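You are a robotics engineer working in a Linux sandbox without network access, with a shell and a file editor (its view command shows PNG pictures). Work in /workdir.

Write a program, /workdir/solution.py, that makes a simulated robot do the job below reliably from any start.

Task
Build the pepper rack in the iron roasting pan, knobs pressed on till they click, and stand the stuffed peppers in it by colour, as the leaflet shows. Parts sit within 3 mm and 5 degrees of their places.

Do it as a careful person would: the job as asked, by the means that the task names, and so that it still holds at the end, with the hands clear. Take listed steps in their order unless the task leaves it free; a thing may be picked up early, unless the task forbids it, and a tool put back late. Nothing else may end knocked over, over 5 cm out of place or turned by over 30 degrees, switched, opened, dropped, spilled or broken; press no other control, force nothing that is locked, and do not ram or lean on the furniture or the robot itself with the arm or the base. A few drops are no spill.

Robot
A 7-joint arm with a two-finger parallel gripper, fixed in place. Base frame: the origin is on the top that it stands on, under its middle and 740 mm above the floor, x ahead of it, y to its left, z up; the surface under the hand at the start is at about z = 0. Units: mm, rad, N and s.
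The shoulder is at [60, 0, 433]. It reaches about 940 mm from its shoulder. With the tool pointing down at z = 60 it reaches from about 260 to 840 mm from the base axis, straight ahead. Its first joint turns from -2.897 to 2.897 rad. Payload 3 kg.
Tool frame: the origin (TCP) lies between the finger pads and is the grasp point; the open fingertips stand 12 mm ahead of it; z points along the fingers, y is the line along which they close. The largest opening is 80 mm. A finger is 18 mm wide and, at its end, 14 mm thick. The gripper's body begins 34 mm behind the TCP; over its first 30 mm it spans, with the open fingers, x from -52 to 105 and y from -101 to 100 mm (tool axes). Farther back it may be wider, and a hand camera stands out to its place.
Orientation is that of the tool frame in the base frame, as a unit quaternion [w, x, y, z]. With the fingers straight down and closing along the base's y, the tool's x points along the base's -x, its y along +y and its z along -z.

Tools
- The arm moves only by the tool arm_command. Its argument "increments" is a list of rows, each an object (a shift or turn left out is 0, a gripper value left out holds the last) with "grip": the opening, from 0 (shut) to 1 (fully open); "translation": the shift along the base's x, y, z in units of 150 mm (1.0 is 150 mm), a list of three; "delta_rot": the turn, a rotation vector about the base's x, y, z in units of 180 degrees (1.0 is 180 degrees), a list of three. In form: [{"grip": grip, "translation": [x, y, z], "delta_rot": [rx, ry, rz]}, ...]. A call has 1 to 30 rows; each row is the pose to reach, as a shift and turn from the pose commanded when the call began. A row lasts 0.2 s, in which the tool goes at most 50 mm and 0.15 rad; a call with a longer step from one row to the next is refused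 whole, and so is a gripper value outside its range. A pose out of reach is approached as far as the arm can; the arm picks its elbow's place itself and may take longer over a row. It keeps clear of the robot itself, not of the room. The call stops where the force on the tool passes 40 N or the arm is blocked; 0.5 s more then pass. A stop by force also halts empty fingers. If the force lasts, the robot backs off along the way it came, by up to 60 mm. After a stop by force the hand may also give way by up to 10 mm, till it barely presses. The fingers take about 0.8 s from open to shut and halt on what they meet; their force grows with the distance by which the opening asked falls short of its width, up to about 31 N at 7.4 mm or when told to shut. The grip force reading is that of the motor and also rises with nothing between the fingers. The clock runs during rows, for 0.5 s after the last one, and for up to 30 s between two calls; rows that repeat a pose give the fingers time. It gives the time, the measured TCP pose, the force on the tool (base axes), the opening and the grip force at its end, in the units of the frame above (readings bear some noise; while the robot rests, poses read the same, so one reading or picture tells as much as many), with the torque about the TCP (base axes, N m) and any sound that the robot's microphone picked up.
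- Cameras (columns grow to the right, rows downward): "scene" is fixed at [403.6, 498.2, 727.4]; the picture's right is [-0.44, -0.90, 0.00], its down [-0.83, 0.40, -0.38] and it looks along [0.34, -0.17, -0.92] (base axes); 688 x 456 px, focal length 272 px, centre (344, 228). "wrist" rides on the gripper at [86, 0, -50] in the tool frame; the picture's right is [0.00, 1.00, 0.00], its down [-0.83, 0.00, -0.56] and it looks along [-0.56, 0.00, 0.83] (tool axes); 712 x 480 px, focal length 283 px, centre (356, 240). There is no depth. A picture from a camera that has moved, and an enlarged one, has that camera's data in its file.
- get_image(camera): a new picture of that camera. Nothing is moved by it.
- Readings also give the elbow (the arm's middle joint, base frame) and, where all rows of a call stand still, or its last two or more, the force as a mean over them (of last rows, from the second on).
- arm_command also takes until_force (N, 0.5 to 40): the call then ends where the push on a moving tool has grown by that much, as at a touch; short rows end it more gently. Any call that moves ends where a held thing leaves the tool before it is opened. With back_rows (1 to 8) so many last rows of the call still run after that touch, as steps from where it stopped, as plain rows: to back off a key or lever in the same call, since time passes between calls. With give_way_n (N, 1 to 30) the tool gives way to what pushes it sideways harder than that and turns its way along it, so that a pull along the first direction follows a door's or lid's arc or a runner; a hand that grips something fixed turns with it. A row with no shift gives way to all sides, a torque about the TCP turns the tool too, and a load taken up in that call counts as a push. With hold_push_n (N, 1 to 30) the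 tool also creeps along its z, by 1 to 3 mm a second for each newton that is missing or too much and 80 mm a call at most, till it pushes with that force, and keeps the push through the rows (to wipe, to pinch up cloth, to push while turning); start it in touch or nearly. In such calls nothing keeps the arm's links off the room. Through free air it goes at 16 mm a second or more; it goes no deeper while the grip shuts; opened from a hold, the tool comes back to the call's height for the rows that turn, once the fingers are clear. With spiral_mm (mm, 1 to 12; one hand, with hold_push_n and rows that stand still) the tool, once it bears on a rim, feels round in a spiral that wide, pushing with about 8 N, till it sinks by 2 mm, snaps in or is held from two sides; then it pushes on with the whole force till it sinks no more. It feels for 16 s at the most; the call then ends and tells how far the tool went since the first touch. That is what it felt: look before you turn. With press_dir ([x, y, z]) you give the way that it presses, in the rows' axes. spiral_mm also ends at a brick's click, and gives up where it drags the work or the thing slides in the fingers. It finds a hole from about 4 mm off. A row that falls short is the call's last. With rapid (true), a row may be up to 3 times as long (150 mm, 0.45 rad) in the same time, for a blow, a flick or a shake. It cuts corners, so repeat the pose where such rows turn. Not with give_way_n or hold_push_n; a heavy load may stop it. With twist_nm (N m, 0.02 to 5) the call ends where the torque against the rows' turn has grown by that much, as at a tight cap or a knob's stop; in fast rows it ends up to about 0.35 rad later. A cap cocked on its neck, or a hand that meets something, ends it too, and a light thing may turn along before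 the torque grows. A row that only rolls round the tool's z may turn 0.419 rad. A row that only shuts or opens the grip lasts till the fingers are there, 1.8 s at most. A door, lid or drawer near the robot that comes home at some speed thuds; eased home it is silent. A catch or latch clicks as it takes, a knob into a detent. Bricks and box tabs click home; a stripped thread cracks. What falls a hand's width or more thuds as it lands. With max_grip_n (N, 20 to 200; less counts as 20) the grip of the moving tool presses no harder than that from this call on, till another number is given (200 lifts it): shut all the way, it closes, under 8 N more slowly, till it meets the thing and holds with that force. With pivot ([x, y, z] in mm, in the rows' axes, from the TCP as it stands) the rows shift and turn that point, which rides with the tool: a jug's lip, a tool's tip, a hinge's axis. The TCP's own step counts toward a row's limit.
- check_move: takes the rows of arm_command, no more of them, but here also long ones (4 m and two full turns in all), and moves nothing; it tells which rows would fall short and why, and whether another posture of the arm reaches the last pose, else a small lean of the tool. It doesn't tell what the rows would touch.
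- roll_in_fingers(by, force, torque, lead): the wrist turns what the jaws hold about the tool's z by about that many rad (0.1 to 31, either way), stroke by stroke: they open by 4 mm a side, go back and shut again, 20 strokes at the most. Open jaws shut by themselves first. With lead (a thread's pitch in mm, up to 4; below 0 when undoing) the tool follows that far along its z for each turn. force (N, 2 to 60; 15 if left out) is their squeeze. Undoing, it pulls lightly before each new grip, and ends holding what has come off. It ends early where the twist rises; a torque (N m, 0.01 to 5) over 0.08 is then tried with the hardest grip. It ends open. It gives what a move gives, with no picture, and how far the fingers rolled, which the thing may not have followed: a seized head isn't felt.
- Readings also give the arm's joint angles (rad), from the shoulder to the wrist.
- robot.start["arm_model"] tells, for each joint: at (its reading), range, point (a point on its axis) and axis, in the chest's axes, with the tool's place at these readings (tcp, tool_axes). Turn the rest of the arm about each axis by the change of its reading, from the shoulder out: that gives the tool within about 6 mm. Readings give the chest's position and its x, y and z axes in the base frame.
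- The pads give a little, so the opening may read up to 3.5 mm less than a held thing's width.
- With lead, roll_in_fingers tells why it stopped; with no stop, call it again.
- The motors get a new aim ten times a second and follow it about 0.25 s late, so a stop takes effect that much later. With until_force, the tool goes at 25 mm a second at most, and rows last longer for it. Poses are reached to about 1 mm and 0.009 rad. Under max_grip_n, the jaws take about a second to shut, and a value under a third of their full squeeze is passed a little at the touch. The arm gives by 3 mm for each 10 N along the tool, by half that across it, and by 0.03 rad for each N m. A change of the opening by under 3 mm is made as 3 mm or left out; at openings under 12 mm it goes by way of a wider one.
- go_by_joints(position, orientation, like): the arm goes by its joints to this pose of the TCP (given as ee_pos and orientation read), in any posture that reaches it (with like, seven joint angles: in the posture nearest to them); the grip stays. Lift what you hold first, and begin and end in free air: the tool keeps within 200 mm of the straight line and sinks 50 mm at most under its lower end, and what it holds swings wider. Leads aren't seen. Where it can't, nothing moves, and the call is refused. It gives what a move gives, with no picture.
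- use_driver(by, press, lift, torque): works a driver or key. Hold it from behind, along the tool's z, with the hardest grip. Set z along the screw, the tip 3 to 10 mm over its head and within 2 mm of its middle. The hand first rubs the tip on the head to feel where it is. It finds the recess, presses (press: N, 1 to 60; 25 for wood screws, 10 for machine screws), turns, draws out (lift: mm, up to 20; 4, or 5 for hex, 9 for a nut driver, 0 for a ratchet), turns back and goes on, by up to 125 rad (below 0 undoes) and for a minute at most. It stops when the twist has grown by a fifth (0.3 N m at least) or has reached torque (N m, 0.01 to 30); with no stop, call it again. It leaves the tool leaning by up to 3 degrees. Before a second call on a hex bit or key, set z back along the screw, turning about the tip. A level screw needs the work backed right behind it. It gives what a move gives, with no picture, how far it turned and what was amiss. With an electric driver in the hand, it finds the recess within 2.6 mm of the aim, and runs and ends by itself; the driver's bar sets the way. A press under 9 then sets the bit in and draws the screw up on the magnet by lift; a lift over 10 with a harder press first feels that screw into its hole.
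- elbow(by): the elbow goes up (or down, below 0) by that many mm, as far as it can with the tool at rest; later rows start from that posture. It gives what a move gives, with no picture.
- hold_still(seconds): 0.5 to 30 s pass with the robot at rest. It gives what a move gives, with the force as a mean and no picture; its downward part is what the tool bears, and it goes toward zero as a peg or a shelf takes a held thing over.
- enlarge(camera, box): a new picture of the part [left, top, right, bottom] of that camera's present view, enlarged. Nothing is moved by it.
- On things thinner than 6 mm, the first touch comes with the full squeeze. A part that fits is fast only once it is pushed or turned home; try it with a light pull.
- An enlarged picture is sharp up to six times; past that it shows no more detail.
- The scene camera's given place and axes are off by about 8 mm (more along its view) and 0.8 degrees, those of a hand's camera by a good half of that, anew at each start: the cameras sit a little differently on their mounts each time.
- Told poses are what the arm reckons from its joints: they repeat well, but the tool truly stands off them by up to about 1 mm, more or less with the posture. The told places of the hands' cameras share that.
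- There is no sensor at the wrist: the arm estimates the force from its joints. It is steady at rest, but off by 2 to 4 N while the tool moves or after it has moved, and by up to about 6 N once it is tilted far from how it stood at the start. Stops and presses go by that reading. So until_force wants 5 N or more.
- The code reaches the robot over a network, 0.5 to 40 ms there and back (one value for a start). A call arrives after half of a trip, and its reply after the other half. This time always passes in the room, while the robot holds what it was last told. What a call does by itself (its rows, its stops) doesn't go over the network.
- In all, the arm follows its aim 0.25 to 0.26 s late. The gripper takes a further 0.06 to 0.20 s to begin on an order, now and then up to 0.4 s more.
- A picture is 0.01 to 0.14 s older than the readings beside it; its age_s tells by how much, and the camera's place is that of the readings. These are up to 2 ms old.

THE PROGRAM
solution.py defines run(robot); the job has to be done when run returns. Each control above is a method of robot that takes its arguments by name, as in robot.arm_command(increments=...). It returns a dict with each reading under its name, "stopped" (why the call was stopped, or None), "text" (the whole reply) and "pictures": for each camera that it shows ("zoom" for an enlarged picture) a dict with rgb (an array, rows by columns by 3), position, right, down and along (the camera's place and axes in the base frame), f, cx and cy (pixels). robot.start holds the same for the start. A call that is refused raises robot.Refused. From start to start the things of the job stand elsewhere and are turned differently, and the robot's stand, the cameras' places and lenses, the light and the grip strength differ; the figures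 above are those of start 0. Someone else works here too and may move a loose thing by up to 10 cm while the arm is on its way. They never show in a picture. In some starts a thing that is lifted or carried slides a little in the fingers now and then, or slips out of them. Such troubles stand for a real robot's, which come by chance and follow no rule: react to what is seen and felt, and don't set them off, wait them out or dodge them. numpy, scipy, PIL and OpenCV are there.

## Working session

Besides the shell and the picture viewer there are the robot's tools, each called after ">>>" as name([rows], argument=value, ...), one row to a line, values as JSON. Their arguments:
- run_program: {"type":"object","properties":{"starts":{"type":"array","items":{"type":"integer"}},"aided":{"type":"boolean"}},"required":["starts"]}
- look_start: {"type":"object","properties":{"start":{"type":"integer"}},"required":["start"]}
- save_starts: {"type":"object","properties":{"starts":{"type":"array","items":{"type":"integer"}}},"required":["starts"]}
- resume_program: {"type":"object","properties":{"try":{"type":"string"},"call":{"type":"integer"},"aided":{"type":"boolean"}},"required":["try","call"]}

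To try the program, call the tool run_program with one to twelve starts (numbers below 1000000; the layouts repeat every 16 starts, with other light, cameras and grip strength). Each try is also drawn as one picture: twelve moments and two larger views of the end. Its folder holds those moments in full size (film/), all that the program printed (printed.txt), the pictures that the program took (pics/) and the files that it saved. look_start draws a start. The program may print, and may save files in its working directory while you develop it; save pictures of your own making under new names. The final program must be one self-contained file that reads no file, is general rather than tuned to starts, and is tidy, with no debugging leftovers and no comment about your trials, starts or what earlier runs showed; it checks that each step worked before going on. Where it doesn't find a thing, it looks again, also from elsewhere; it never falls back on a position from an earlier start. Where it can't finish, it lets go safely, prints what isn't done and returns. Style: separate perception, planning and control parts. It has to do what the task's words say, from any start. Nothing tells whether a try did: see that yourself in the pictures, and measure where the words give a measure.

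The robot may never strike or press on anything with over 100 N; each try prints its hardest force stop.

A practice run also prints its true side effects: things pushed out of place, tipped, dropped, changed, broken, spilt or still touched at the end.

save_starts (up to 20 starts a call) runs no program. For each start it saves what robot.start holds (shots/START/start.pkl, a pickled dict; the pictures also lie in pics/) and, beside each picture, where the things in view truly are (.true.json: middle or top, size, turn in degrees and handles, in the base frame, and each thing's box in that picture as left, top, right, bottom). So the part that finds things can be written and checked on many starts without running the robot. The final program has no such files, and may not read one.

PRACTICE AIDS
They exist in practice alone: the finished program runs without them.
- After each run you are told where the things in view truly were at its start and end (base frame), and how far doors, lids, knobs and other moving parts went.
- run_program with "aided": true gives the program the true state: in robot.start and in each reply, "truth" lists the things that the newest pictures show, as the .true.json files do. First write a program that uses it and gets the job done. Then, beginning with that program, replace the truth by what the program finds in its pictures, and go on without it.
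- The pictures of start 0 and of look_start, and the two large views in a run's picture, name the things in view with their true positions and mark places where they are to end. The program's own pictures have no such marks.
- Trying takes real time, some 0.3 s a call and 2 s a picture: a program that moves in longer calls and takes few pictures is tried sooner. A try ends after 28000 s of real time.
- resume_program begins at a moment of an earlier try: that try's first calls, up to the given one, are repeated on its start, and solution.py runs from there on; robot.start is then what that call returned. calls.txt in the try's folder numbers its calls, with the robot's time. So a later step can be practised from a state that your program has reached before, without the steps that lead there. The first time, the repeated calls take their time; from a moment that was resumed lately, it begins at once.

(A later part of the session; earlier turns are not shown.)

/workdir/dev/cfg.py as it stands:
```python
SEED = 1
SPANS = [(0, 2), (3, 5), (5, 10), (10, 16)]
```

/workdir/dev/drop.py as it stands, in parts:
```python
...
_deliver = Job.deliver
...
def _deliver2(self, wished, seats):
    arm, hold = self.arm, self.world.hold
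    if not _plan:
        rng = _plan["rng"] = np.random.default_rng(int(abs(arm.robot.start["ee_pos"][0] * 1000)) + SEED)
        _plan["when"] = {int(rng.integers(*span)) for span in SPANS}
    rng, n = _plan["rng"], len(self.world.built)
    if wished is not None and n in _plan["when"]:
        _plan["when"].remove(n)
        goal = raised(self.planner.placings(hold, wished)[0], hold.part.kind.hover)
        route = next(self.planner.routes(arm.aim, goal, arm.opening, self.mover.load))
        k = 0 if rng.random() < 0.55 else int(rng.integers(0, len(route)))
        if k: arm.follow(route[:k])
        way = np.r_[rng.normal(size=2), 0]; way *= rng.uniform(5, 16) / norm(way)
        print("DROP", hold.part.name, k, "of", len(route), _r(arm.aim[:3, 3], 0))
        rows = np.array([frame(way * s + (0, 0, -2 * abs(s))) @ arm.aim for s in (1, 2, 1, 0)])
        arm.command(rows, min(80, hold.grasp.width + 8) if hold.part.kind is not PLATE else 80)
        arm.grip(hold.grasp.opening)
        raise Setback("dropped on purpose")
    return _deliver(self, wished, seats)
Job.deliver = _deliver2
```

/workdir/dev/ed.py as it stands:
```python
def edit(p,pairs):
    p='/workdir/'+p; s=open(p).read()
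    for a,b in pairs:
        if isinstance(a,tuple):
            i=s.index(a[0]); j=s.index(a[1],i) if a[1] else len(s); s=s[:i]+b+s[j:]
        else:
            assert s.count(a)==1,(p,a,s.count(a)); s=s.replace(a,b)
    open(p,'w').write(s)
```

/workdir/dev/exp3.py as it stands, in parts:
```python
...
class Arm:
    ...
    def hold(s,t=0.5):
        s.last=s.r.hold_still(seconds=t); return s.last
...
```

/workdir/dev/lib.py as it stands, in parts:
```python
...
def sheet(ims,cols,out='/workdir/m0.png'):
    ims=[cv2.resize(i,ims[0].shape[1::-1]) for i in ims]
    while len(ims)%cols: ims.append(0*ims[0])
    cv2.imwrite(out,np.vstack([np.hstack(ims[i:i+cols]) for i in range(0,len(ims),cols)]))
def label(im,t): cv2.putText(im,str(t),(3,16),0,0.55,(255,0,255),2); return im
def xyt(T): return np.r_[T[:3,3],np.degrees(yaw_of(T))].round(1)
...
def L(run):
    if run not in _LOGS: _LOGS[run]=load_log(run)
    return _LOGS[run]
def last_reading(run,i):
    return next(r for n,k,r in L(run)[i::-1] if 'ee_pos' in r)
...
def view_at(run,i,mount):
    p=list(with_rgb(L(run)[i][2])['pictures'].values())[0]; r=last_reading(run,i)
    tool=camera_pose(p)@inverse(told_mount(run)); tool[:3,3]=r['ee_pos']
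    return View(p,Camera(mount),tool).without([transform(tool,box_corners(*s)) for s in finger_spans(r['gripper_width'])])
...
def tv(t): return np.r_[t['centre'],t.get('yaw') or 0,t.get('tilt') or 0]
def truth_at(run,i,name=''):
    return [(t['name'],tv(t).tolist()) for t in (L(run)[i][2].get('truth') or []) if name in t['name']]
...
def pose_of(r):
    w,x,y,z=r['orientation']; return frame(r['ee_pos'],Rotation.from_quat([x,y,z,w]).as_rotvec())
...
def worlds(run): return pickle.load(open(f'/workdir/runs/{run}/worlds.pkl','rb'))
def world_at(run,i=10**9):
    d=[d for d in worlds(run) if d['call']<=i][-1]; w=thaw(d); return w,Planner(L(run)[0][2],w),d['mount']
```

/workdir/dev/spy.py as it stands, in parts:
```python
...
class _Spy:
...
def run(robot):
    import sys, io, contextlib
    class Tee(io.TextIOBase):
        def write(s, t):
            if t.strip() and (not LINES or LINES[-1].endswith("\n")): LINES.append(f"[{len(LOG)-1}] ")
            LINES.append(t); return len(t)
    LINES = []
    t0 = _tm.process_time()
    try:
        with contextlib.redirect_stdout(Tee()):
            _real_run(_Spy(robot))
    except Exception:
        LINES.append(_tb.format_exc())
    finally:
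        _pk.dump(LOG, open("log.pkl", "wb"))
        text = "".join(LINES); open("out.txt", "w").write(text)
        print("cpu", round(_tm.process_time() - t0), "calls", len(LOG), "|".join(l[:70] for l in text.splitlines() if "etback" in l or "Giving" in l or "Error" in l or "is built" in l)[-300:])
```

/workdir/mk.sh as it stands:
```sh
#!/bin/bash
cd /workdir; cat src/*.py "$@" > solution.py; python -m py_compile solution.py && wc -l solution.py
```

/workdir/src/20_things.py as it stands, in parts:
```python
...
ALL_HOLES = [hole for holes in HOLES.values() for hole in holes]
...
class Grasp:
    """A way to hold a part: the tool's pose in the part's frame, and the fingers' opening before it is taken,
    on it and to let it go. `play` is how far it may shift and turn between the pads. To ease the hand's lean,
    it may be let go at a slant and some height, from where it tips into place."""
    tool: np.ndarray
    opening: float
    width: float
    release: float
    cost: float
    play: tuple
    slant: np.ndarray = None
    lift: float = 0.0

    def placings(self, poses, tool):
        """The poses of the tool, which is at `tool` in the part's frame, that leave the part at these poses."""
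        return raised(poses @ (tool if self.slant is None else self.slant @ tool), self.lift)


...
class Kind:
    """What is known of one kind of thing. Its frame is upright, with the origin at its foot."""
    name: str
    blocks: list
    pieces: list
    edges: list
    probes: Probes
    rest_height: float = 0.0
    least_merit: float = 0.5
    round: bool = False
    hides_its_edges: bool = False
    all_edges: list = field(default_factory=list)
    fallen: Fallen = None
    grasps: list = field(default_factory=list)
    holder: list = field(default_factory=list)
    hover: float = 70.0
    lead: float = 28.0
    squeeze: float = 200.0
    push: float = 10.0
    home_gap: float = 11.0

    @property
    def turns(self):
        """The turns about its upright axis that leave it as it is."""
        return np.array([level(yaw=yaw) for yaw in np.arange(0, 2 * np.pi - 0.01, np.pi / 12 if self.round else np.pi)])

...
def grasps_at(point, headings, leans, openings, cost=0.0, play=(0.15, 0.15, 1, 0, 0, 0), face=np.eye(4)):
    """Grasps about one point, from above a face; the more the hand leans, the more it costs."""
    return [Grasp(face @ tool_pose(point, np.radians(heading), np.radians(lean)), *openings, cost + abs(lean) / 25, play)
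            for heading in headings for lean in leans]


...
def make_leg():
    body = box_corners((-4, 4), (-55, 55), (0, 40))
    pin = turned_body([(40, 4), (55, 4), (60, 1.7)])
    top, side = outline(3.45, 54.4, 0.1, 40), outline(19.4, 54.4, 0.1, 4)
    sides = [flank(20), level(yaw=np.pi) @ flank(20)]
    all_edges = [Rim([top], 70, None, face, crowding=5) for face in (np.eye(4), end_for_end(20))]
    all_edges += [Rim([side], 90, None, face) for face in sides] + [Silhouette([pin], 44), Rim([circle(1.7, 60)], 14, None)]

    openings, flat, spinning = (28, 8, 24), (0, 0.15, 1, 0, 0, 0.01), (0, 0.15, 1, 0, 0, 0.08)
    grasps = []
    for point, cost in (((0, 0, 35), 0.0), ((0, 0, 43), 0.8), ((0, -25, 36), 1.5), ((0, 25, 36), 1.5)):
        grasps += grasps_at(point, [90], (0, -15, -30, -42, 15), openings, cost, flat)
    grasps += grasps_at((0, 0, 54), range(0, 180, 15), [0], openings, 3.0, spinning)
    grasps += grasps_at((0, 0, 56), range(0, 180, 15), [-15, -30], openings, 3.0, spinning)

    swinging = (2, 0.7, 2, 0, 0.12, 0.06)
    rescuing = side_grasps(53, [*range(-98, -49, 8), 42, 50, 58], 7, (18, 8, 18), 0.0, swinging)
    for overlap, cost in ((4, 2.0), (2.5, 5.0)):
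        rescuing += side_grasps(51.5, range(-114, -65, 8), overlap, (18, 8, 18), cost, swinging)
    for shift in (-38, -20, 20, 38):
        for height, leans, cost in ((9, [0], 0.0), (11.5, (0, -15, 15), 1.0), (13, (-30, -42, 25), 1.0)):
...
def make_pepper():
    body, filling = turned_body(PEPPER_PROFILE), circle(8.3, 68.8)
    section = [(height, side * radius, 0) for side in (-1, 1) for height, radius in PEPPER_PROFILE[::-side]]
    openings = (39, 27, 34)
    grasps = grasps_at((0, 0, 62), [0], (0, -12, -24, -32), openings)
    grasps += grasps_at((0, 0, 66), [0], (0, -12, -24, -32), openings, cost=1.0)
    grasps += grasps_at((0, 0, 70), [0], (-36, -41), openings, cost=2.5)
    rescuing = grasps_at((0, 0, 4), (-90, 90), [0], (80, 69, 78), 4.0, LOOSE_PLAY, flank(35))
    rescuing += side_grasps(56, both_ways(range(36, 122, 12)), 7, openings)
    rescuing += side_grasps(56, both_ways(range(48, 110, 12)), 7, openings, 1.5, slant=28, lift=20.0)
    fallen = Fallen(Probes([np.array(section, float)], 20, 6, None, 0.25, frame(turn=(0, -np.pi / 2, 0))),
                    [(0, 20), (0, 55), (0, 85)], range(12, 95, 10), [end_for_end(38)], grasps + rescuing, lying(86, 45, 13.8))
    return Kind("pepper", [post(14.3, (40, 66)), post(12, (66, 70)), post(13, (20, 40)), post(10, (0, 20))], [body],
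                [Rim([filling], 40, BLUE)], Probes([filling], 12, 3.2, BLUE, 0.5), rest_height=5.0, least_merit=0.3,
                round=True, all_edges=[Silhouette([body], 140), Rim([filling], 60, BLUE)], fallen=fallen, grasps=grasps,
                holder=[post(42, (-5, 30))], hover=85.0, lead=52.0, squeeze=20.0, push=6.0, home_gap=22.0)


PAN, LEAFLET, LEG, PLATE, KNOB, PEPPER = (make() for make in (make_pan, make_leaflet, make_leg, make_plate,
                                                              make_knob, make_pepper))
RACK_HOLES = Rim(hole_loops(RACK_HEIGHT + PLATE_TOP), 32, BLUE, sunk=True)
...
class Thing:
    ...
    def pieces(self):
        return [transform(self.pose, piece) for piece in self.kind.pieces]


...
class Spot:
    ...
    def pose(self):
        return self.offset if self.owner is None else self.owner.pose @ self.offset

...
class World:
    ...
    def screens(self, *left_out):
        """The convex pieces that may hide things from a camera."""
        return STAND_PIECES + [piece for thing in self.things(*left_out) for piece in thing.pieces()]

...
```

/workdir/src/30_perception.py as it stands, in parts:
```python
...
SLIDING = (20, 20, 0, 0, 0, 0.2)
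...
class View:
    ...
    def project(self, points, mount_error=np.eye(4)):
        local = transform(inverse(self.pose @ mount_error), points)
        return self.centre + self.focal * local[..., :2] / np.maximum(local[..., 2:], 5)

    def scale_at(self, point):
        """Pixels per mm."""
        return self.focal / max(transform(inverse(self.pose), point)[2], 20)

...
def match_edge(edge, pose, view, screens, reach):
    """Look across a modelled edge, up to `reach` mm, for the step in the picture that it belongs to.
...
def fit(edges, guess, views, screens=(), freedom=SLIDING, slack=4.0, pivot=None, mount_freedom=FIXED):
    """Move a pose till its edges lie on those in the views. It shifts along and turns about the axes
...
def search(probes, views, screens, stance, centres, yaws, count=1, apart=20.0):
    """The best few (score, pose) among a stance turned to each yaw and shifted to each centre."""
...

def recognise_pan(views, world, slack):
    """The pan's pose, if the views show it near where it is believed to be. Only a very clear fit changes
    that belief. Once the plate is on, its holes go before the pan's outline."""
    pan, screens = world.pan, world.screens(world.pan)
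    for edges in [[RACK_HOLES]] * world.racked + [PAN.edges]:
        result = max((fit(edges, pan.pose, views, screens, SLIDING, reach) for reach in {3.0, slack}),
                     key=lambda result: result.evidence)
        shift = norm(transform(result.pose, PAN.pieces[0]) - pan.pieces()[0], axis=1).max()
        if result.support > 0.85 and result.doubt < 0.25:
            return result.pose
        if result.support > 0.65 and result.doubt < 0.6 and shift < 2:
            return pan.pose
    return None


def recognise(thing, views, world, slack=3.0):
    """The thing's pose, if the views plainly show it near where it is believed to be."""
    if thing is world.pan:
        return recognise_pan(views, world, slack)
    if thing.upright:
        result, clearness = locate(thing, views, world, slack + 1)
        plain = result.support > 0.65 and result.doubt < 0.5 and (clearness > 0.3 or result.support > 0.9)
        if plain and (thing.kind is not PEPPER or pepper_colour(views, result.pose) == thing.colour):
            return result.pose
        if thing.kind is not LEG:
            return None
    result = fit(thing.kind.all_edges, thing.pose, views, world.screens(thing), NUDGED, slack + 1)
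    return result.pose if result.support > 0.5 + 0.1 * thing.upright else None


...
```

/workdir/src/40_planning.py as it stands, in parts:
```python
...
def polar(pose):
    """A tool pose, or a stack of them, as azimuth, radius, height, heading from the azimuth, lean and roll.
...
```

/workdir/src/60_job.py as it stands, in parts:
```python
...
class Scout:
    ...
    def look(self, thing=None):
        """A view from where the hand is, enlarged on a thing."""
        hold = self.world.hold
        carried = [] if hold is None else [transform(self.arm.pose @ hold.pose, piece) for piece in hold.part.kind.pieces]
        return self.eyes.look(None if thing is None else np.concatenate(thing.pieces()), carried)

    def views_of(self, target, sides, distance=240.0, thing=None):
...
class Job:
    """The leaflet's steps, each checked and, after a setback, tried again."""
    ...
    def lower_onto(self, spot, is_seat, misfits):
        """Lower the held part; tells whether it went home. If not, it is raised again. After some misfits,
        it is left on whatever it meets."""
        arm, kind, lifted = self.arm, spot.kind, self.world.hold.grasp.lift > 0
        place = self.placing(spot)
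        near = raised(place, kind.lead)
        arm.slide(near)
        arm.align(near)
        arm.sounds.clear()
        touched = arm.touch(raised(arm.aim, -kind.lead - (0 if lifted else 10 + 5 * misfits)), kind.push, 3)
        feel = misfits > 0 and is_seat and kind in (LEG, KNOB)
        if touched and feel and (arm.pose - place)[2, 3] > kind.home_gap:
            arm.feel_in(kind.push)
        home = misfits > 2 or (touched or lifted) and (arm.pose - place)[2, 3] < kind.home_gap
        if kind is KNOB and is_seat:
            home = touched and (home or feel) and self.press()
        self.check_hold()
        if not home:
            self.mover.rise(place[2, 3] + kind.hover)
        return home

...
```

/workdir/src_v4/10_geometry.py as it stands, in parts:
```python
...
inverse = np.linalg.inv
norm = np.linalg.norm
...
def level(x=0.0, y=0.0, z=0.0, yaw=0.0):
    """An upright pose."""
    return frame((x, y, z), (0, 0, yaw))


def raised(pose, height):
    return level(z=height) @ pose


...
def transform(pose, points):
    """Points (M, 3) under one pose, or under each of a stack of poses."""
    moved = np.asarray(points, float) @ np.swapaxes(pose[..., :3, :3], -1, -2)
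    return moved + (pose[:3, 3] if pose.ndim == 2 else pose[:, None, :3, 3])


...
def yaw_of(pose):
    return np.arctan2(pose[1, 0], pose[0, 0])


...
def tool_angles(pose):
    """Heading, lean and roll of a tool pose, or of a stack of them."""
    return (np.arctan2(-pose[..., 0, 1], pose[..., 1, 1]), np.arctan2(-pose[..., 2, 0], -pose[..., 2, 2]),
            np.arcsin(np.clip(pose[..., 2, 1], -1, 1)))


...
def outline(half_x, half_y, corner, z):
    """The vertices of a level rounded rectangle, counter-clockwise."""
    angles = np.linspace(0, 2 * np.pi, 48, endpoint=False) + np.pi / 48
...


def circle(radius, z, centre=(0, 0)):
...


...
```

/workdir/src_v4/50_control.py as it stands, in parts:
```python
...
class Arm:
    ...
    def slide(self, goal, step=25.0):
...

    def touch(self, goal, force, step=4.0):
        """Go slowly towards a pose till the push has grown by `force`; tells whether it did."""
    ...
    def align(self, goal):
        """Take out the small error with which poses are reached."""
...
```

```bash
cd /workdir; grep -B7 -A8 "Setback" runs/021_start100/out.txt | cut -c1-170;  grep -B7 -A8 "Setback" runs/021_start105/out.txt | cut -c1-170; grep -B3 -A10 "Setback" runs/021_start107/out.txt | cut -c1-170; cat runs/021_*/out.txt | grep " pan " | grep -c NO;  cat runs/021_*/out.txt | grep -c "] *pan "; cat runs/021_*/out.txt | grep " pan " | grep  NO | head -20
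```

```text
[307]  pan 1 0.94/0.06/105 ([0.2, -0.1], -0.0)
[310]  hand green pepper sup 0.60 doubt 0.17 [0.7, 0.8, 1.0] [0.0, -0.0, 0.0]
[311]  pan 1 0.97/0.13/64 ([-0.2, 0.3], 0.1)
[314]  hand green pepper sup 0.58 doubt 0.18 [3.3, 0.4, -12.7] [0.0, -0.0, -0.0]
[315]  pan 1 1.00/0.07/104 ([-0.3, -0.4], -0.0)
[318]  hand green pepper sup 0.67 doubt 0.17 [3.1, 0.3, -12.3] [0.0, -0.0, -0.0]
[319]  pan 1 1.00/0.10/74 ([-0.3, -0.2], 0.0)
[322] Setback: the green pepper did not go home.
[325]  hand green pepper sup 0.69 doubt 0.16 [3.0, 0.2, -11.8] [-0.0, 0.0, -0.0]
[326]  pan 1 1.00/0.10/75 ([0.1, 0.1], 0.0)
[331]  seated [0.4, -0.4, -10.6] [] True
[335]  pan 1 1.00/0.10/92 ([0.7, -1.6], -0.1)
[335]  see green pepper sup 0.85 clear 0.90 doubt 0.18 [-1.8, 0.9] 0.0
[339] TAKE green pepper 2.1 [-29.0, -0.0, 0.0] [-70.0, -0.0] [0.0, 0.0, 62.0]  404.0
[340]  see green pepper sup 1.00 clear 0.84 doubt 0.05 [0.2, 0.2] 0.0
[350]  hand green pepper sup 0.85 doubt 0.11 [-0.3, 0.0, -0.4] [0.0, 0.0, 0.0]
[295]  see green pepper sup 1.00 clear 0.74 doubt 0.09 [0.0, 1.0] 0.0
[301] TAKE green pepper 6.4 [185.0, -32.0, 0.0] [-70.0, -32.0] [0.0, 0.0, 66.0]  355.4
[302]  see green pepper sup 1.00 clear 0.88 doubt 0.05 [0.5, 0.3] 0.0
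[310]  hand green pepper sup 0.58 doubt 0.14 [2.4, 0.0, -9.6] [0.0, -0.0, -0.0]
[311]  pan 1 0.97/0.06/108 ([-0.2, 0.4], 0.0)
[314]  hand green pepper sup 0.63 doubt 0.14 [2.3, 0.1, -9.7] [-0.0, 0.0, 0.0]
[315]  pan 1 0.90/0.11/57 ([0.1, -0.1], 0.0)
[320] Setback: the green pepper did not go home.
[323]  hand green pepper sup 0.62 doubt 0.16 [2.1, 0.0, -9.3] [0.0, 0.0, 0.0]
[324]  pan 1 0.92/0.10/65 ([-0.4, 0.3], -0.1)
[329]  seated [0.6, -0.9, -9.0] [] True
[333]  pan 1 0.98/0.11/63 ([0.2, -0.2], 0.0)
[333]  see green pepper sup 0.93 clear 0.90 doubt 0.11 [-1.6, 0.7] 0.0
[337] TAKE green pepper 0.9 [-31.0, -0.0, 0.0] [-63.0, -0.0] [0.0, 0.0, 62.0]  399.2
[338]  see green pepper sup 1.00 clear 0.82 doubt 0.05 [-0.5, 0.1] 0.0
[348]  hand green pepper sup 0.71 doubt 0.11 [0.2, -0.4, -0.4] [-0.0, 0.0, -0.0]
[180]  refit plate sup 1.00 clear 0.92 doubt 0.17 ev 610 [304, 200, 52] az0 tilt0 3
[185] TAKE knob 1.9 [-5.0, -36.0, 0.0] [-24.0, -36.0] [0.0, 0.0, 25.0]  220.4
[186]  see knob sup 0.05 clear 0.01 doubt 0.26 [4.2, 1.3] 0.0
[186] Setback: the knob is not where it was.
[194]  pan 1 1.00/0.10/140 1.00/0.10/140 ([0.5, -0.8], 0.0)
[207] find knob 1 of 2 ['[375, -195, 8]'] | [(0.99, 0.89, 375, -195)]
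[216]  refit knob sup 0.97 clear 0.83 doubt 0.17 ev 142 [375, -195, 26] az0 tilt0 3
[216]  see knob sup 1.00 clear 0.84 doubt 0.12 [0.0, -0.0] 0.0
[216]  see knob sup 1.00 clear 0.89 doubt 0.12 [-0.4, 0.1] 0.0
[220] TAKE knob 3.3 [-2.0, -24.0, 0.0] [-39.0, -24.0] [0.0, 0.0, 25.0]  254.2
[221]  see knob sup 0.92 clear 0.86 doubt 0.04 [0.2, -0.2] 0.0
[234]  hand knob sup 1.00 doubt 0.08 [-0.7, 0.1, 1.0] [-0.0, 0.0, -0.0]
[235]  pan 1 0.95/0.16/36 ([-0.3, 0.3], 0.1)
[240]  seated [0.6, 0.3, 0.8] ['snap'] True
7
409
[452]  pan 1 1.00/0.68/2 1.00/1.18/36 NO
[93]  pan 1 0.73/0.12/52 NO
[524]  pan 1 0.35/0.39/-2 0.00/20.00/0 NO
[36]  pan 1 0.42/0.38/14 0.38/0.30/-9 NO
[41]  pan 2 0.44/0.21/35 0.26/0.29/-45 NO
[59]  pan 1 1.00/14.26/54 NO
[467]  pan 1 1.00/1.30/3 0.00/20.00/0 NO
```

```bash
cd /workdir; cat > dev/p1.py <<'E'
exec(open('/workdir/dev/lib.py').read())
import re
rows=[]
for run in sorted(os.path.basename(p) for p in glob.glob(f'/workdir/runs/{sys.argv[1]}_*')):
    lines=open(f'/workdir/runs/{run}/out.txt').read().splitlines(); log=L(run)
    fin=[t for n,k,r in log[-14:] for t in r.get('truth') or []]
    peps=np.array([tv(t) for t in fin if t['name']=='stuffed pepper']); 
    plate=[tv(t) for t in fin if t['name']=='holed plate'][-1]
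    W=worlds(run)[-1]; 
    for j,l in enumerate(lines):
        if 'seated' in l and j+2<len(lines) and 'pepper sup' in lines[j+2]:
            i=int(re.match(r'\[(\d+)\]',l).group(1)); T=pose_of(last_reading(run,i)); h,le,_=tool_angles(T)
            off=np.array(eval(re.search(r'(\[[-\d., ]+\]) \S+$',lines[j+2]).group(1)))
            seat=np.array(eval(re.search(r'seated (\[.*?\])',l).group(1)))
            hand=next(x for x in lines[j::-1] if ' hand ' in x); hv=np.array(eval(re.search(r'(\[[-\d., ]+\]) \[',hand).group(1)))
            R=level(yaw=-h)[:2,:2]
            p=min(peps,key=lambda p:norm(p[:2]-T[:2,3])); P=level(*plate[:2],0,yaw_of(W['pan'])); q=transform(inverse(P),p[:3])[:2]; s=min(ALL_HOLES,key=lambda s:norm(q-s))
            e=R@P[:2,:2]@(q-s)
            rows.append(np.r_[np.degrees(le),R@off,e,R@seat[:2],seat[2],hv,norm(T[:2,3]),np.degrees(polar(T)[3]),int(run.split('start')[1])])
a=np.array(rows); print(len(a)); print('lean, seen xy, true xy, tool at seat xyz, in-hand xyz')
for lo,hi in((-5,5),(-15,-5),(-28,-15),(-50,-28)):
    m=(a[:,0]>lo)&(a[:,0]<=hi); print(lo,hi,m.sum(),a[m].mean(0)[1:11],'sd',a[m].std(0)[1:11])
print('seen',np.percentile(np.hypot(a[:,1],a[:,2]),[50,90,99,100]),'true',np.percentile(np.hypot(a[:,3],a[:,4]),[50,90,99,100]))
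print(np.corrcoef(a[:,[1,3,5,8]].T).round(2)); print(np.corrcoef(a[:,[2,4,6,9]].T).round(2))
print(a[np.hypot(a[:,1],a[:,2])>1.7].round(1))
E
python dev/p1.py 021 | cut -c1-200
```

```text
132
lean, seen xy, true xy, tool at seat xyz, in-hand xyz
-5 5 56 [-0.11 -0.01  0.34  0.14  0.02 -0.04 -0.2  -0.07  0.01 -0.22] sd [0.54 0.52 0.82 0.79 0.44 0.41 0.26 0.37 0.31 0.34]
-15 -5 24 [ 0.45 -0.01  0.67  0.16  0.3  -0.01  0.32 -0.61  0.08  0.35] sd [0.45 0.37 0.8  0.54 0.37 0.43 0.37 0.51 0.31 0.46]
-28 -15 25 [ 0.24  0.13  0.39  0.18  0.16 -0.    0.12 -0.13  0.02 -0.44] sd [0.86 0.57 0.98 0.88 0.41 0.43 1.88 1.02 0.24 3.35]
-50 -28 27 [ 0.01  0.07 -0.03  0.19  0.04  0.05 -0.54 -0.16  0.14 -0.46] sd [0.88 0.75 0.95 0.94 0.53 0.48 3.67 1.   0.38 3.99]
seen [0.73 1.41 1.98 2.02] true [1.   2.08 2.41 2.81]
[[ 1.    0.78  0.36 -0.6 ]
 [ 0.78  1.    0.38 -0.5 ]
 [ 0.36  0.38  1.    0.09]
 [-0.6  -0.5   0.09  1.  ]]
[[ 1.    0.67  0.51 -0.41]
 [ 0.67  1.    0.36 -0.28]
 [ 0.51  0.36  1.   -0.09]
 [-0.41 -0.28 -0.09  1.  ]]
[[-32.2  -1.2   1.6  -0.9   1.3   0.2  -0.5 -10.6   3.    0.2 -11.8 588.1  12.8 100. ]
 [-31.6  -0.7  -1.9   0.7  -2.    0.6   0.   -7.9   1.2   0.4  -7.9 312.7   1.7 103. ]
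 [-31.7  -1.7   0.1  -1.6  -0.8   0.9  -0.6  -9.    2.1   0.   -9.3 516.4 -40.3 105. ]
 [-23.7   1.7   0.8   1.6   0.3   0.5   0.3   0.9  -0.7  -0.    0.5 650.6 -48.9  96. ]]
```

```bash
cd /workdir; cat >> dev/p1.py <<'E'
m=np.abs(a[:,10])<3
for k,nm in((1,'x'),(2,'y')):
    X=np.c_[a[m][:,[k+4,k+7]],np.ones(m.sum())]
    for col in (k,k+2):
        c=np.linalg.lstsq(X,a[m,col],rcond=None)[0]; print(nm,col,'coef tool,hand,const',c,'sd',a[m,col].std().round(2),'res',(a[m,col]-X@c).std().round(2),'no-hand',(a[m,col]+a[m,k+7]).std().round(2),(a[m,col]+a[m,k+7]).mean().round(2))
print('z outliers',a[~m][:,[0,7,10,13]])
E
python dev/p1.py 021 | tail -12 | cut -c1-200; for s in 106 107 99; do grep -B3 -A3 "pan.*NO" runs/021_start$s/out.txt | cut -c1-150 | head -9; done; grep -l "pan 2 0.44" runs/021*/out.txt; grep -B2 -A4 "pan 2 0.44" runs/021*/out.txt | cut -c1-190
```

```text
 [-23.7   1.7   0.8   1.6   0.3   0.5   0.3   0.9  -0.7  -0.    0.5 650.6 -48.9  96. ]]
x 1 coef tool,hand,const [ 0.66 -0.68 -0.12] sd 0.65 res 0.47 no-hand 0.57 -0.17
x 3 coef tool,hand,const [ 0.86 -0.69  0.11] sd 0.85 res 0.67 no-hand 0.78 0.08
y 2 coef tool,hand,const [ 0.71 -0.67  0.08] sd 0.53 res 0.36 no-hand 0.48 0.09
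y 4 coef tool,hand,const [ 0.68 -0.66  0.2 ] sd 0.78 res 0.69 no-hand 0.75 0.22
z outliers [[-24.2   -8.8   -9.2  100.  ]
 [-32.15 -10.6  -11.8  100.  ]
 [-31.58  -7.9   -7.9  103.  ]
 [-31.66  -9.    -9.3  105.  ]
 [-31.98  -5.1   -7.3  106.  ]
 [-23.48   0.2  -13.8   96.  ]
 [-31.99  -7.1   -6.9   97.  ]]
[444]  seated [-0.4, 0.2, 1.1] [] True
[448]  pan 1 1.00/0.05/111 ([0.1, 0.2], 0.0)
[448]  see red pepper sup 1.00 clear 0.89 doubt 0.08 [-0.3, 0.6] 0.0
[452]  pan 1 1.00/0.68/2 1.00/1.18/36 NO
[452]  see knob sup 1.00 clear 0.82 doubt 0.10 [-0.1, -0.4] 0.0
[452]  see knob sup 0.98 clear 0.71 doubt 0.21 [0.2, -1.2] 0.0
[452]  see yellow pepper sup 0.75 clear 0.89 doubt 0.19 [-0.5, -1.7] 0.0
[81] TAKE leg 3.4 [9.0, -42.0, 0.0] [68.0, -42.0] [0.0, 0.0, 43.0]  106.7
[82]  see leg sup 0.95 clear 0.87 doubt 0.07 [-0.2, 0.9] 0.1
[92]  hand leg sup 0.75 doubt 0.19 [-0.0, -0.3, -0.3] [0.0, -0.0, 0.4]
[93]  pan 1 0.73/0.12/52 NO
[96]  pan 1 1.00/0.17/93 1.00/0.17/92 ([2.6, 0.6], 0.1)
[102]  seated [0.5, 0.0, -0.2] [] False
[114]  refit leg sup 0.83 clear 0.89 doubt 0.16 ev 225 [353, 212, 36] az0 tilt0 3
--
[517]  seated [0.8, -0.0, -0.3] [] True
[46] TAKE leg 6.1 [-52.0, -30.0, 0.0] [-23.0, -30.0] [0.0, 0.0, 56.0]  66.5
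[47]  see leg sup 0.91 clear 0.83 doubt 0.06 [0.1, 0.6] -0.1
[58]  hand leg sup 0.85 doubt 0.06 [-0.0, 0.4, 0.2] [0.0, -0.0, -0.1]
[59]  pan 1 1.00/14.26/54 NO
[62]  pan 1 1.00/0.13/88 1.00/0.13/88 ([-0.1, 0.1], -0.0)
[66]  seated [-0.1, -0.2, 0.2] [] True
[78]  refit leg sup 0.80 clear 0.89 doubt 0.17 ev 206 [452, -159, 36] az0 tilt0 3
--
[460]  seated [-0.1, -1.0, -0.1] [] True
runs/021_start97/out.txt
runs/021_start97/out.txt-[32] find knob 2 of 2 ['[28, -337, 8]', '[-85, -364, 8]'] | [(0.96, 0.81, 28, -337), (0.84, 0.79, -85, -364), (0.38, 0.37, -62, -365)]
runs/021_start97/out.txt-[36]  pan 1 0.42/0.38/14 0.38/0.30/-9 NO
runs/021_start97/out.txt:[41]  pan 2 0.44/0.21/35 0.26/0.29/-45 NO
runs/021_start97/out.txt-[41] find pan 1 of 1 ['[279, -95, 0]'] | [(0.97, 0.95, 279, -95), (0.76, 0.56, 258, -114), (0.68, 0.6, 313, -63), (0.55, 0.55, 348, -30)]
runs/021_start97/out.txt-[41]  pan 2 0.97/0.10/214 ([-0.0, -0.0], 0.0)
runs/021_start97/out.txt-[41] find pepper 11 of 11 ['r[515, 32, 5]', 'r[437, 32, 5]', 'r[515, 111, 5]', 'y[476, -7, 5]', 'g[476, 71, 5]', 'g[397, 72, 5]', 'g[594, 111, 5]', 'y[555, 151, 5]',
runs/021_start97/out.txt-[45] find pepper 11 of 11 ['r[516, 112, 5]', 'g[595, 112, 5]', 'g[476, 152, 5]', 'g[476, 72, 5]', 'r[516, 33, 5]', 'r[516, 191, 5]', 'y[556, 152, 5]', 'r[437, 33, 5]
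```

```bash
cd /workdir; sed -n 5,26p runs/021_start107/out.txt | cut -c1-150; cat runs/021_*/out.txt | grep "] *pan " | python -c "
import sys,re,numpy as np
for l in sys.stdin:
    m=re.search(r'\(\[(.*), (.*)\], (.*)\)',l)
    if m and int(l[1:l.index(']')])>50 and np.hypot(float(m[1]),float(m[2]))+abs(float(m[3]))*2.2>1.6: print(l.strip())
" | head -30
```

```text
[36] find leg 2 of 2 ['[237, -95, 8]', '[237, -26, 8]'] | [(0.98, 0.9, 237, -95), (0.96, 0.88, 237, -26), (0.68, 0.63, 254, -95), (0.6, 0.7, 214, -95)
[36] find knob 2 of 2 ['[236, -165, 8]', '[286, -188, 8]'] | [(1.0, 0.84, 236, -165), (0.99, 0.83, 286, -188)]
[40]  pan 1 1.00/0.14/112 1.00/0.14/112 ([1.1, 1.5], 0.1)
[40] find pepper 11 of 11 ['g[286, 436, 5]', 'r[286, 492, 5]', 'g[230, 492, 5]', 'r[342, 436, 5]', 'g[230, 380, 5]', 'r[286, 380, 5]', 'y[230, 436, 5]
[43] find pepper 11 of 11 ['r[342, 437, 5]', 'g[286, 437, 5]', 'g[230, 381, 5]', 'g[342, 548, 5]', 'r[230, 548, 5]', 'y[342, 381, 5]', 'g[230, 493, 5]
[50] TAKE leg 3.2 [28.0, -42.0, 0.0] [71.0, -42.0] [0.0, 0.0, 43.0]  70.9
[51]  see leg sup 0.86 clear 0.87 doubt 0.07 [-0.1, 0.4] 0.3
[60]  hand leg sup 0.62 doubt 0.26 [-0.0, -0.5, -0.1] [0.0, -0.0, -0.1]
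[61]  pan 1 0.95/0.14/55 ([-2.6, -0.5], -0.1)
[65]  seated [1.8, 0.4, -0.0] [] True
[77]  refit leg sup 0.77 clear 0.88 doubt 0.15 ev 201 [415, 227, 36] az0 tilt0 3
[81] TAKE leg 3.4 [9.0, -42.0, 0.0] [68.0, -42.0] [0.0, 0.0, 43.0]  106.7
[82]  see leg sup 0.95 clear 0.87 doubt 0.07 [-0.2, 0.9] 0.1
[92]  hand leg sup 0.75 doubt 0.19 [-0.0, -0.3, -0.3] [0.0, -0.0, 0.4]
[93]  pan 1 0.73/0.12/52 NO
[96]  pan 1 1.00/0.17/93 1.00/0.17/92 ([2.6, 0.6], 0.1)
[102]  seated [0.5, 0.0, -0.2] [] False
[114]  refit leg sup 0.83 clear 0.89 doubt 0.16 ev 225 [353, 212, 36] az0 tilt0 3
[118] TAKE leg 6.4 [-53.0, -30.0, 0.0] [-69.0, -30.0] [0.0, 0.0, 56.0]  146.4
[119]  see leg sup 0.93 clear 0.79 doubt 0.06 [-0.3, -0.2] 0.0
[129]  hand leg sup 0.65 doubt 0.08 [-0.0, 0.2, -0.6] [0.0, -0.0, 0.1]
[130]  pan 1 1.00/0.10/53 ([-0.3, 0.2], -0.0)
[335]  pan 1 1.00/0.10/92 ([0.7, -1.6], -0.1)
[401]  pan 1 0.89/0.13/45 ([-2.2, 0.5], -0.4)
[316]  pan 1 0.99/0.14/77 ([-0.1, 2.3], -0.5)
[354]  pan 1 0.99/0.13/82 ([0.4, 1.7], -0.3)
[61]  pan 1 0.95/0.14/55 ([-2.6, -0.5], -0.1)
[96]  pan 1 1.00/0.17/93 1.00/0.17/92 ([2.6, 0.6], 0.1)
[53]  pan 1 1.00/0.11/112 1.00/0.11/112 ([1.7, 0.0], -0.0)
```

```bash
cd /workdir; grep -B3 -A2 -E "pan 1 (1.00/0.10/92 ..0.7|0.89/0.13/45|0.99/0.14/77 ..-0.1, 2.3|0.99/0.13/82 ..0.4, 1.7)" runs/021_*/out.txt | cut -c6-120; cat > /tmp/a.py <<'E'
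exec(open('/workdir/dev/lib.py').read())
ims=[]
for run,i in eval(sys.argv[1]):
    w,pl,m=world_at(run,i); v=view_at(run,i,m); sc=w.screens(w.pan)
    E=[RACK_HOLES] if w.racked else PAN.edges
    r=fit(E,w.pan.pose,[v],sc,SLIDING,3); print(run,i,xyt(r.pose),xyt(w.pan.pose),r.support,truth_at(run,i,'roast'),truth_at(run,i,'holed'))
    im=v.rgb[:,:,::-1].copy()
    for e in E:
        P,f,n,s=match_edge(e,r.pose,v,sc,1)
        u=v.project(transform(r.pose,P)); miss=((u-f)*n).sum(1)
        for a,b in zip(u,miss): cv2.circle(im,tuple(a.astype(int).tolist()),1,(0,255,0) if abs(b)<max(1,.5*v.scale_at(r.pose[:3,3])) else (0,0,255),-1)
    ims.append(label(im,f'{run} {i}'))
sheet(ims,2)
E
OMP_NUM_THREADS=1 python /tmp/a.py "[('021_start107',61),('021_start107',93)]" | cut -c1-200
```

```text
021_start100/out.txt-[325]  hand green pepper sup 0.69 doubt 0.16 [3.0, 0.2, -11.8] [-0.0, 0.0, -0.0]
021_start100/out.txt-[326]  pan 1 1.00/0.10/75 ([0.1, 0.1], 0.0)
021_start100/out.txt-[331]  seated [0.4, -0.4, -10.6] [] True
021_start100/out.txt:[335]  pan 1 1.00/0.10/92 ([0.7, -1.6], -0.1)
021_start100/out.txt-[335]  see green pepper sup 0.85 clear 0.90 doubt 0.18 [-1.8, 0.9] 0.0
021_start100/out.txt-[339] TAKE green pepper 2.1 [-29.0, -0.0, 0.0] [-70.0, -0.0] [0.0, 0.0, 62.0]  404.0

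021_start100/out.txt-[389] TAKE red pepper 2.0 [6.0, -0.0, 0.0] [-73.0, -0.0] [0.0, 0.0, 62.0]  469.4
021_start100/out.txt-[390]  see red pepper sup 1.00 clear 0.81 doubt 0.05 [-0.2, -0.8] 0.0
021_start100/out.txt-[400]  hand red pepper sup 0.68 doubt 0.12 [0.0, 0.0, -0.4] [0.0, -0.0, 0.0]
021_start100/out.txt:[401]  pan 1 0.89/0.13/45 ([-2.2, 0.5], -0.4)
021_start100/out.txt-[403]  seated [0.2, 0.3, -0.5] [] True
021_start100/out.txt-[407]  pan 1 0.89/0.11/54 ([1.1, -0.2], 0.2)

021_start103/out.txt-[307]  hand green pepper sup 0.64 doubt 0.14 [1.2, 0.4, -7.9] [-0.0, -0.0, 0.0]
021_start103/out.txt-[308]  pan 1 0.91/0.16/49 ([0.1, -0.2], -0.1)
021_start103/out.txt-[312]  seated [0.6, -0.0, -7.9] [] True
021_start103/out.txt:[316]  pan 1 0.99/0.14/77 ([-0.1, 2.3], -0.5)
021_start103/out.txt-[316]  see green pepper sup 0.88 clear 0.90 doubt 0.16 [-0.7, -1.9] 0.0
021_start103/out.txt-[320] TAKE green pepper 2.0 [-22.0, -12.0, 0.0] [-10.0, -12.0] [0.0, 0.0, 62.0]  375.4

021_start106/out.txt-[346]  hand green pepper sup 0.58 doubt 0.12 [1.2, -0.3, -7.3] [-0.0, 0.0, -0.0]
021_start106/out.txt-[347]  pan 1 0.96/0.15/51 ([-0.2, 0.2], -0.0)
021_start106/out.txt-[350]  seated [0.3, 0.4, -5.1] [] True
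021_start106/out.txt:[354]  pan 1 0.99/0.13/82 ([0.4, 1.7], -0.3)
021_start106/out.txt-[354]  see green pepper sup 0.82 clear 0.87 doubt 0.18 [-1.4, -0.2] 0.0
021_start106/out.txt-[359] TAKE red pepper 7.4 [-12.0, -32.0, 0.0] [58.0, -32.0] [0.0, 0.0, 66.0]  424.4
021_start107 61 [ 301.2  200.1    0.  -166.3] [ 303.8  200.6    0.  -166.2] 0.8791208791208791 [('iron roasting pan', [304.0, 201.0, 10.0, -166.0, 0.0])] [('holed plate', [386.0, -130.0, 29.0, -90.0, 
021_start107 93 [ 304.   200.7    0.  -166.3] [ 301.2  200.1    0.  -166.3] 0.7022900763358778 [('iron roasting pan', [304.0, 201.0, 10.0, -166.0, 0.0])] [('holed plate', [386.0, -130.0, 29.0, -90.0, 
```

View /workdir/m0.png

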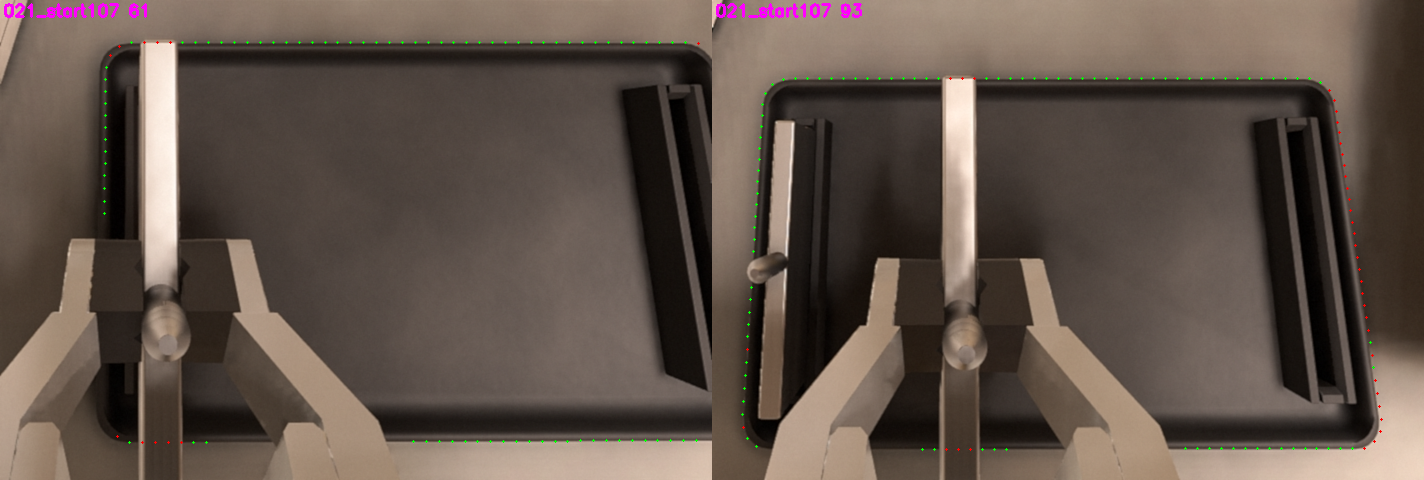

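```bash
cd /workdir; cat > /tmp/e.py <<'E'
exec(open('dev/ed.py').read())
edit('src/30_perception.py',[
(('def recognise_pan(','def recognise(thing'),'''def recognise_pan(views, world, slack):
    """The pan's pose, if the views show it near where it is believed to be. Only a very clear fit changes
    that belief, and the nearest one counts. Once the plate is on, its holes go before the pan's outline."""
    pan, screens = world.pan, world.screens(world.pan)
    for edges in [[RACK_HOLES]] * world.racked + [PAN.edges]:
        borne_out = False
        for reach in sorted({1.0, 3.0, slack}):
            result = fit(edges, pan.pose, views, screens, SLIDING, reach)
            if result.support > 0.85 and result.doubt < 0.25:
                return result.pose
            shift = norm(transform(result.pose, PAN.pieces[0]) - pan.pieces()[0], axis=1).max()
            borne_out |= result.support > 0.65 and result.doubt < 0.6 and shift < 2
        if borne_out:
            return pan.pose
    return None


'''),
])
edit('src/20_things.py',[
('''`play` is how far it may shift and turn between the pads. To ease the hand's lean,
    it may be let go at a slant and some height, from where it tips into place."""''','''`play` is how far it may shift and turn between the pads; None where that does
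    no harm. To ease the hand's lean, it may be let go at a slant and some height, from where it tips into place."""'''),
('''    grasps = grasps_at((0, 0, 62), [0], (0, -12, -24, -32), openings)
    grasps += grasps_at((0, 0, 66), [0], (0, -12, -24, -32), openings, cost=1.0)
    grasps += grasps_at((0, 0, 70), [0], (-36, -41), openings, cost=2.5)
''','''    grasps = []
    for height, leans, cost in ((62, (0, -12, -24, -32), 0.0), (66, (0, -12, -24, -32), 1.0), (70, (-36, -41), 2.5)):
        grasps += grasps_at((0, 0, height), [0], leans, openings, cost, None)
'''),
('    lead: float = 28.0\n','    pauses: tuple = (28.0,)\n'),
('hover=85.0, lead=52.0,','hover=85.0, pauses=(52.0, 9.0),'),
('''    """What is known of one kind of thing. Its frame is upright, with the origin at its foot."""''',
 '''    """What is known of one kind of thing. Its frame is upright, with the origin at its foot. A part is carried
    `hover` above its place, lined up at the heights of its `pauses` and pushed home to within `home_gap`."""'''),
])
edit('src/60_job.py',[
('''        hold = self.world.hold
        view = self.eyes.look(transform(''','''        hold = self.world.hold
        if hold.grasp.play is None:
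            return
        view = self.eyes.look(transform('''),
(('        near = raised(place, kind.lead)','        feel = misfits'),'''        arm.slide(raised(place, kind.pauses[0]))
        arm.sounds.clear()
        for top, bottom in zip(kind.pauses, kind.pauses[1:] + (0 if lifted else -10 - 5 * misfits,)):
            arm.align(raised(place, top))
            if touched := arm.touch(raised(arm.aim, bottom - top), kind.push, 3):
                break
'''),
])
E
python /tmp/e.py; ./mk.sh dev/hooks.py dev/spy.py; cat > /tmp/a.py <<'E'
exec(open('/workdir/dev/lib.py').read())
for run,i in [('021_start107',61),('021_start107',93),('020_start11',329),('020_start11',333),('021_start100',401)]:
    w,pl,m=world_at(run,i); v=view_at(run,i,m)
    if run[2]=='1' and i<100: w.pan.pose=world_at(run,61)[0].pan.pose
    p=recognise_pan([v],w,3.0); print(run,i,None if p is None else xyt(p),xyt(w.pan.pose))
E
OMP_NUM_THREADS=1 python /tmp/a.py
```

```text
2069 solution.py
021_start107 61 [ 304.3  200.9    0.  -166.3] [ 303.8  200.6    0.  -166.2]
021_start107 93 [ 303.8  200.6    0.  -166.2] [ 303.8  200.6    0.  -166.2]
020_start11 329 [ 314.8  203.7    0.  -166.3] [ 314.8  203.7    0.  -166.3]
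020_start11 333 [ 320.6  205.     0.  -166.3] [ 320.6  205.     0.  -166.3]
021_start100 401 [ 530.6  133.9    0.  -140.3] [ 532.7  132.8    0.  -140.1]
```

```bash
cd /workdir; python - <<'E'
exec(open('dev/ed.py').read())
edit('dev/drop.py',[('k = 0 if rng.random() < 0.55 else int(rng.integers(0, len(route)))','k = 0 if rng.random() < 0.65 else int(rng.integers(0, len(route) * 2 // 3 + 1))'),
('rng.uniform(5, 16)','rng.uniform(3, 12)'),
('''    return _deliver(self, wished, seats)
''','''    return _deliver(self, wished, seats)
_adv3 = Job.advance
def _adv4(self, seats):
    if len(self.world.built) >= UNTIL: print("Setback: test is built."); raise SystemExit
    return _adv3(self, seats)
Job.advance = _adv4
''')])
edit('dev/spy.py',[('    except Exception:\n','    except SystemExit: pass\n    except Exception:\n')])
open('dev/cfg.py','w').write('SEED = 2\nSPANS = [(0, 2), (2, 3), (3, 5)]\nUNTIL = 6\n')
E
./mk.sh dev/hooks.py dev/cfg.py dev/drop.py dev/spy.py
```

```text
2102 solution.py
```

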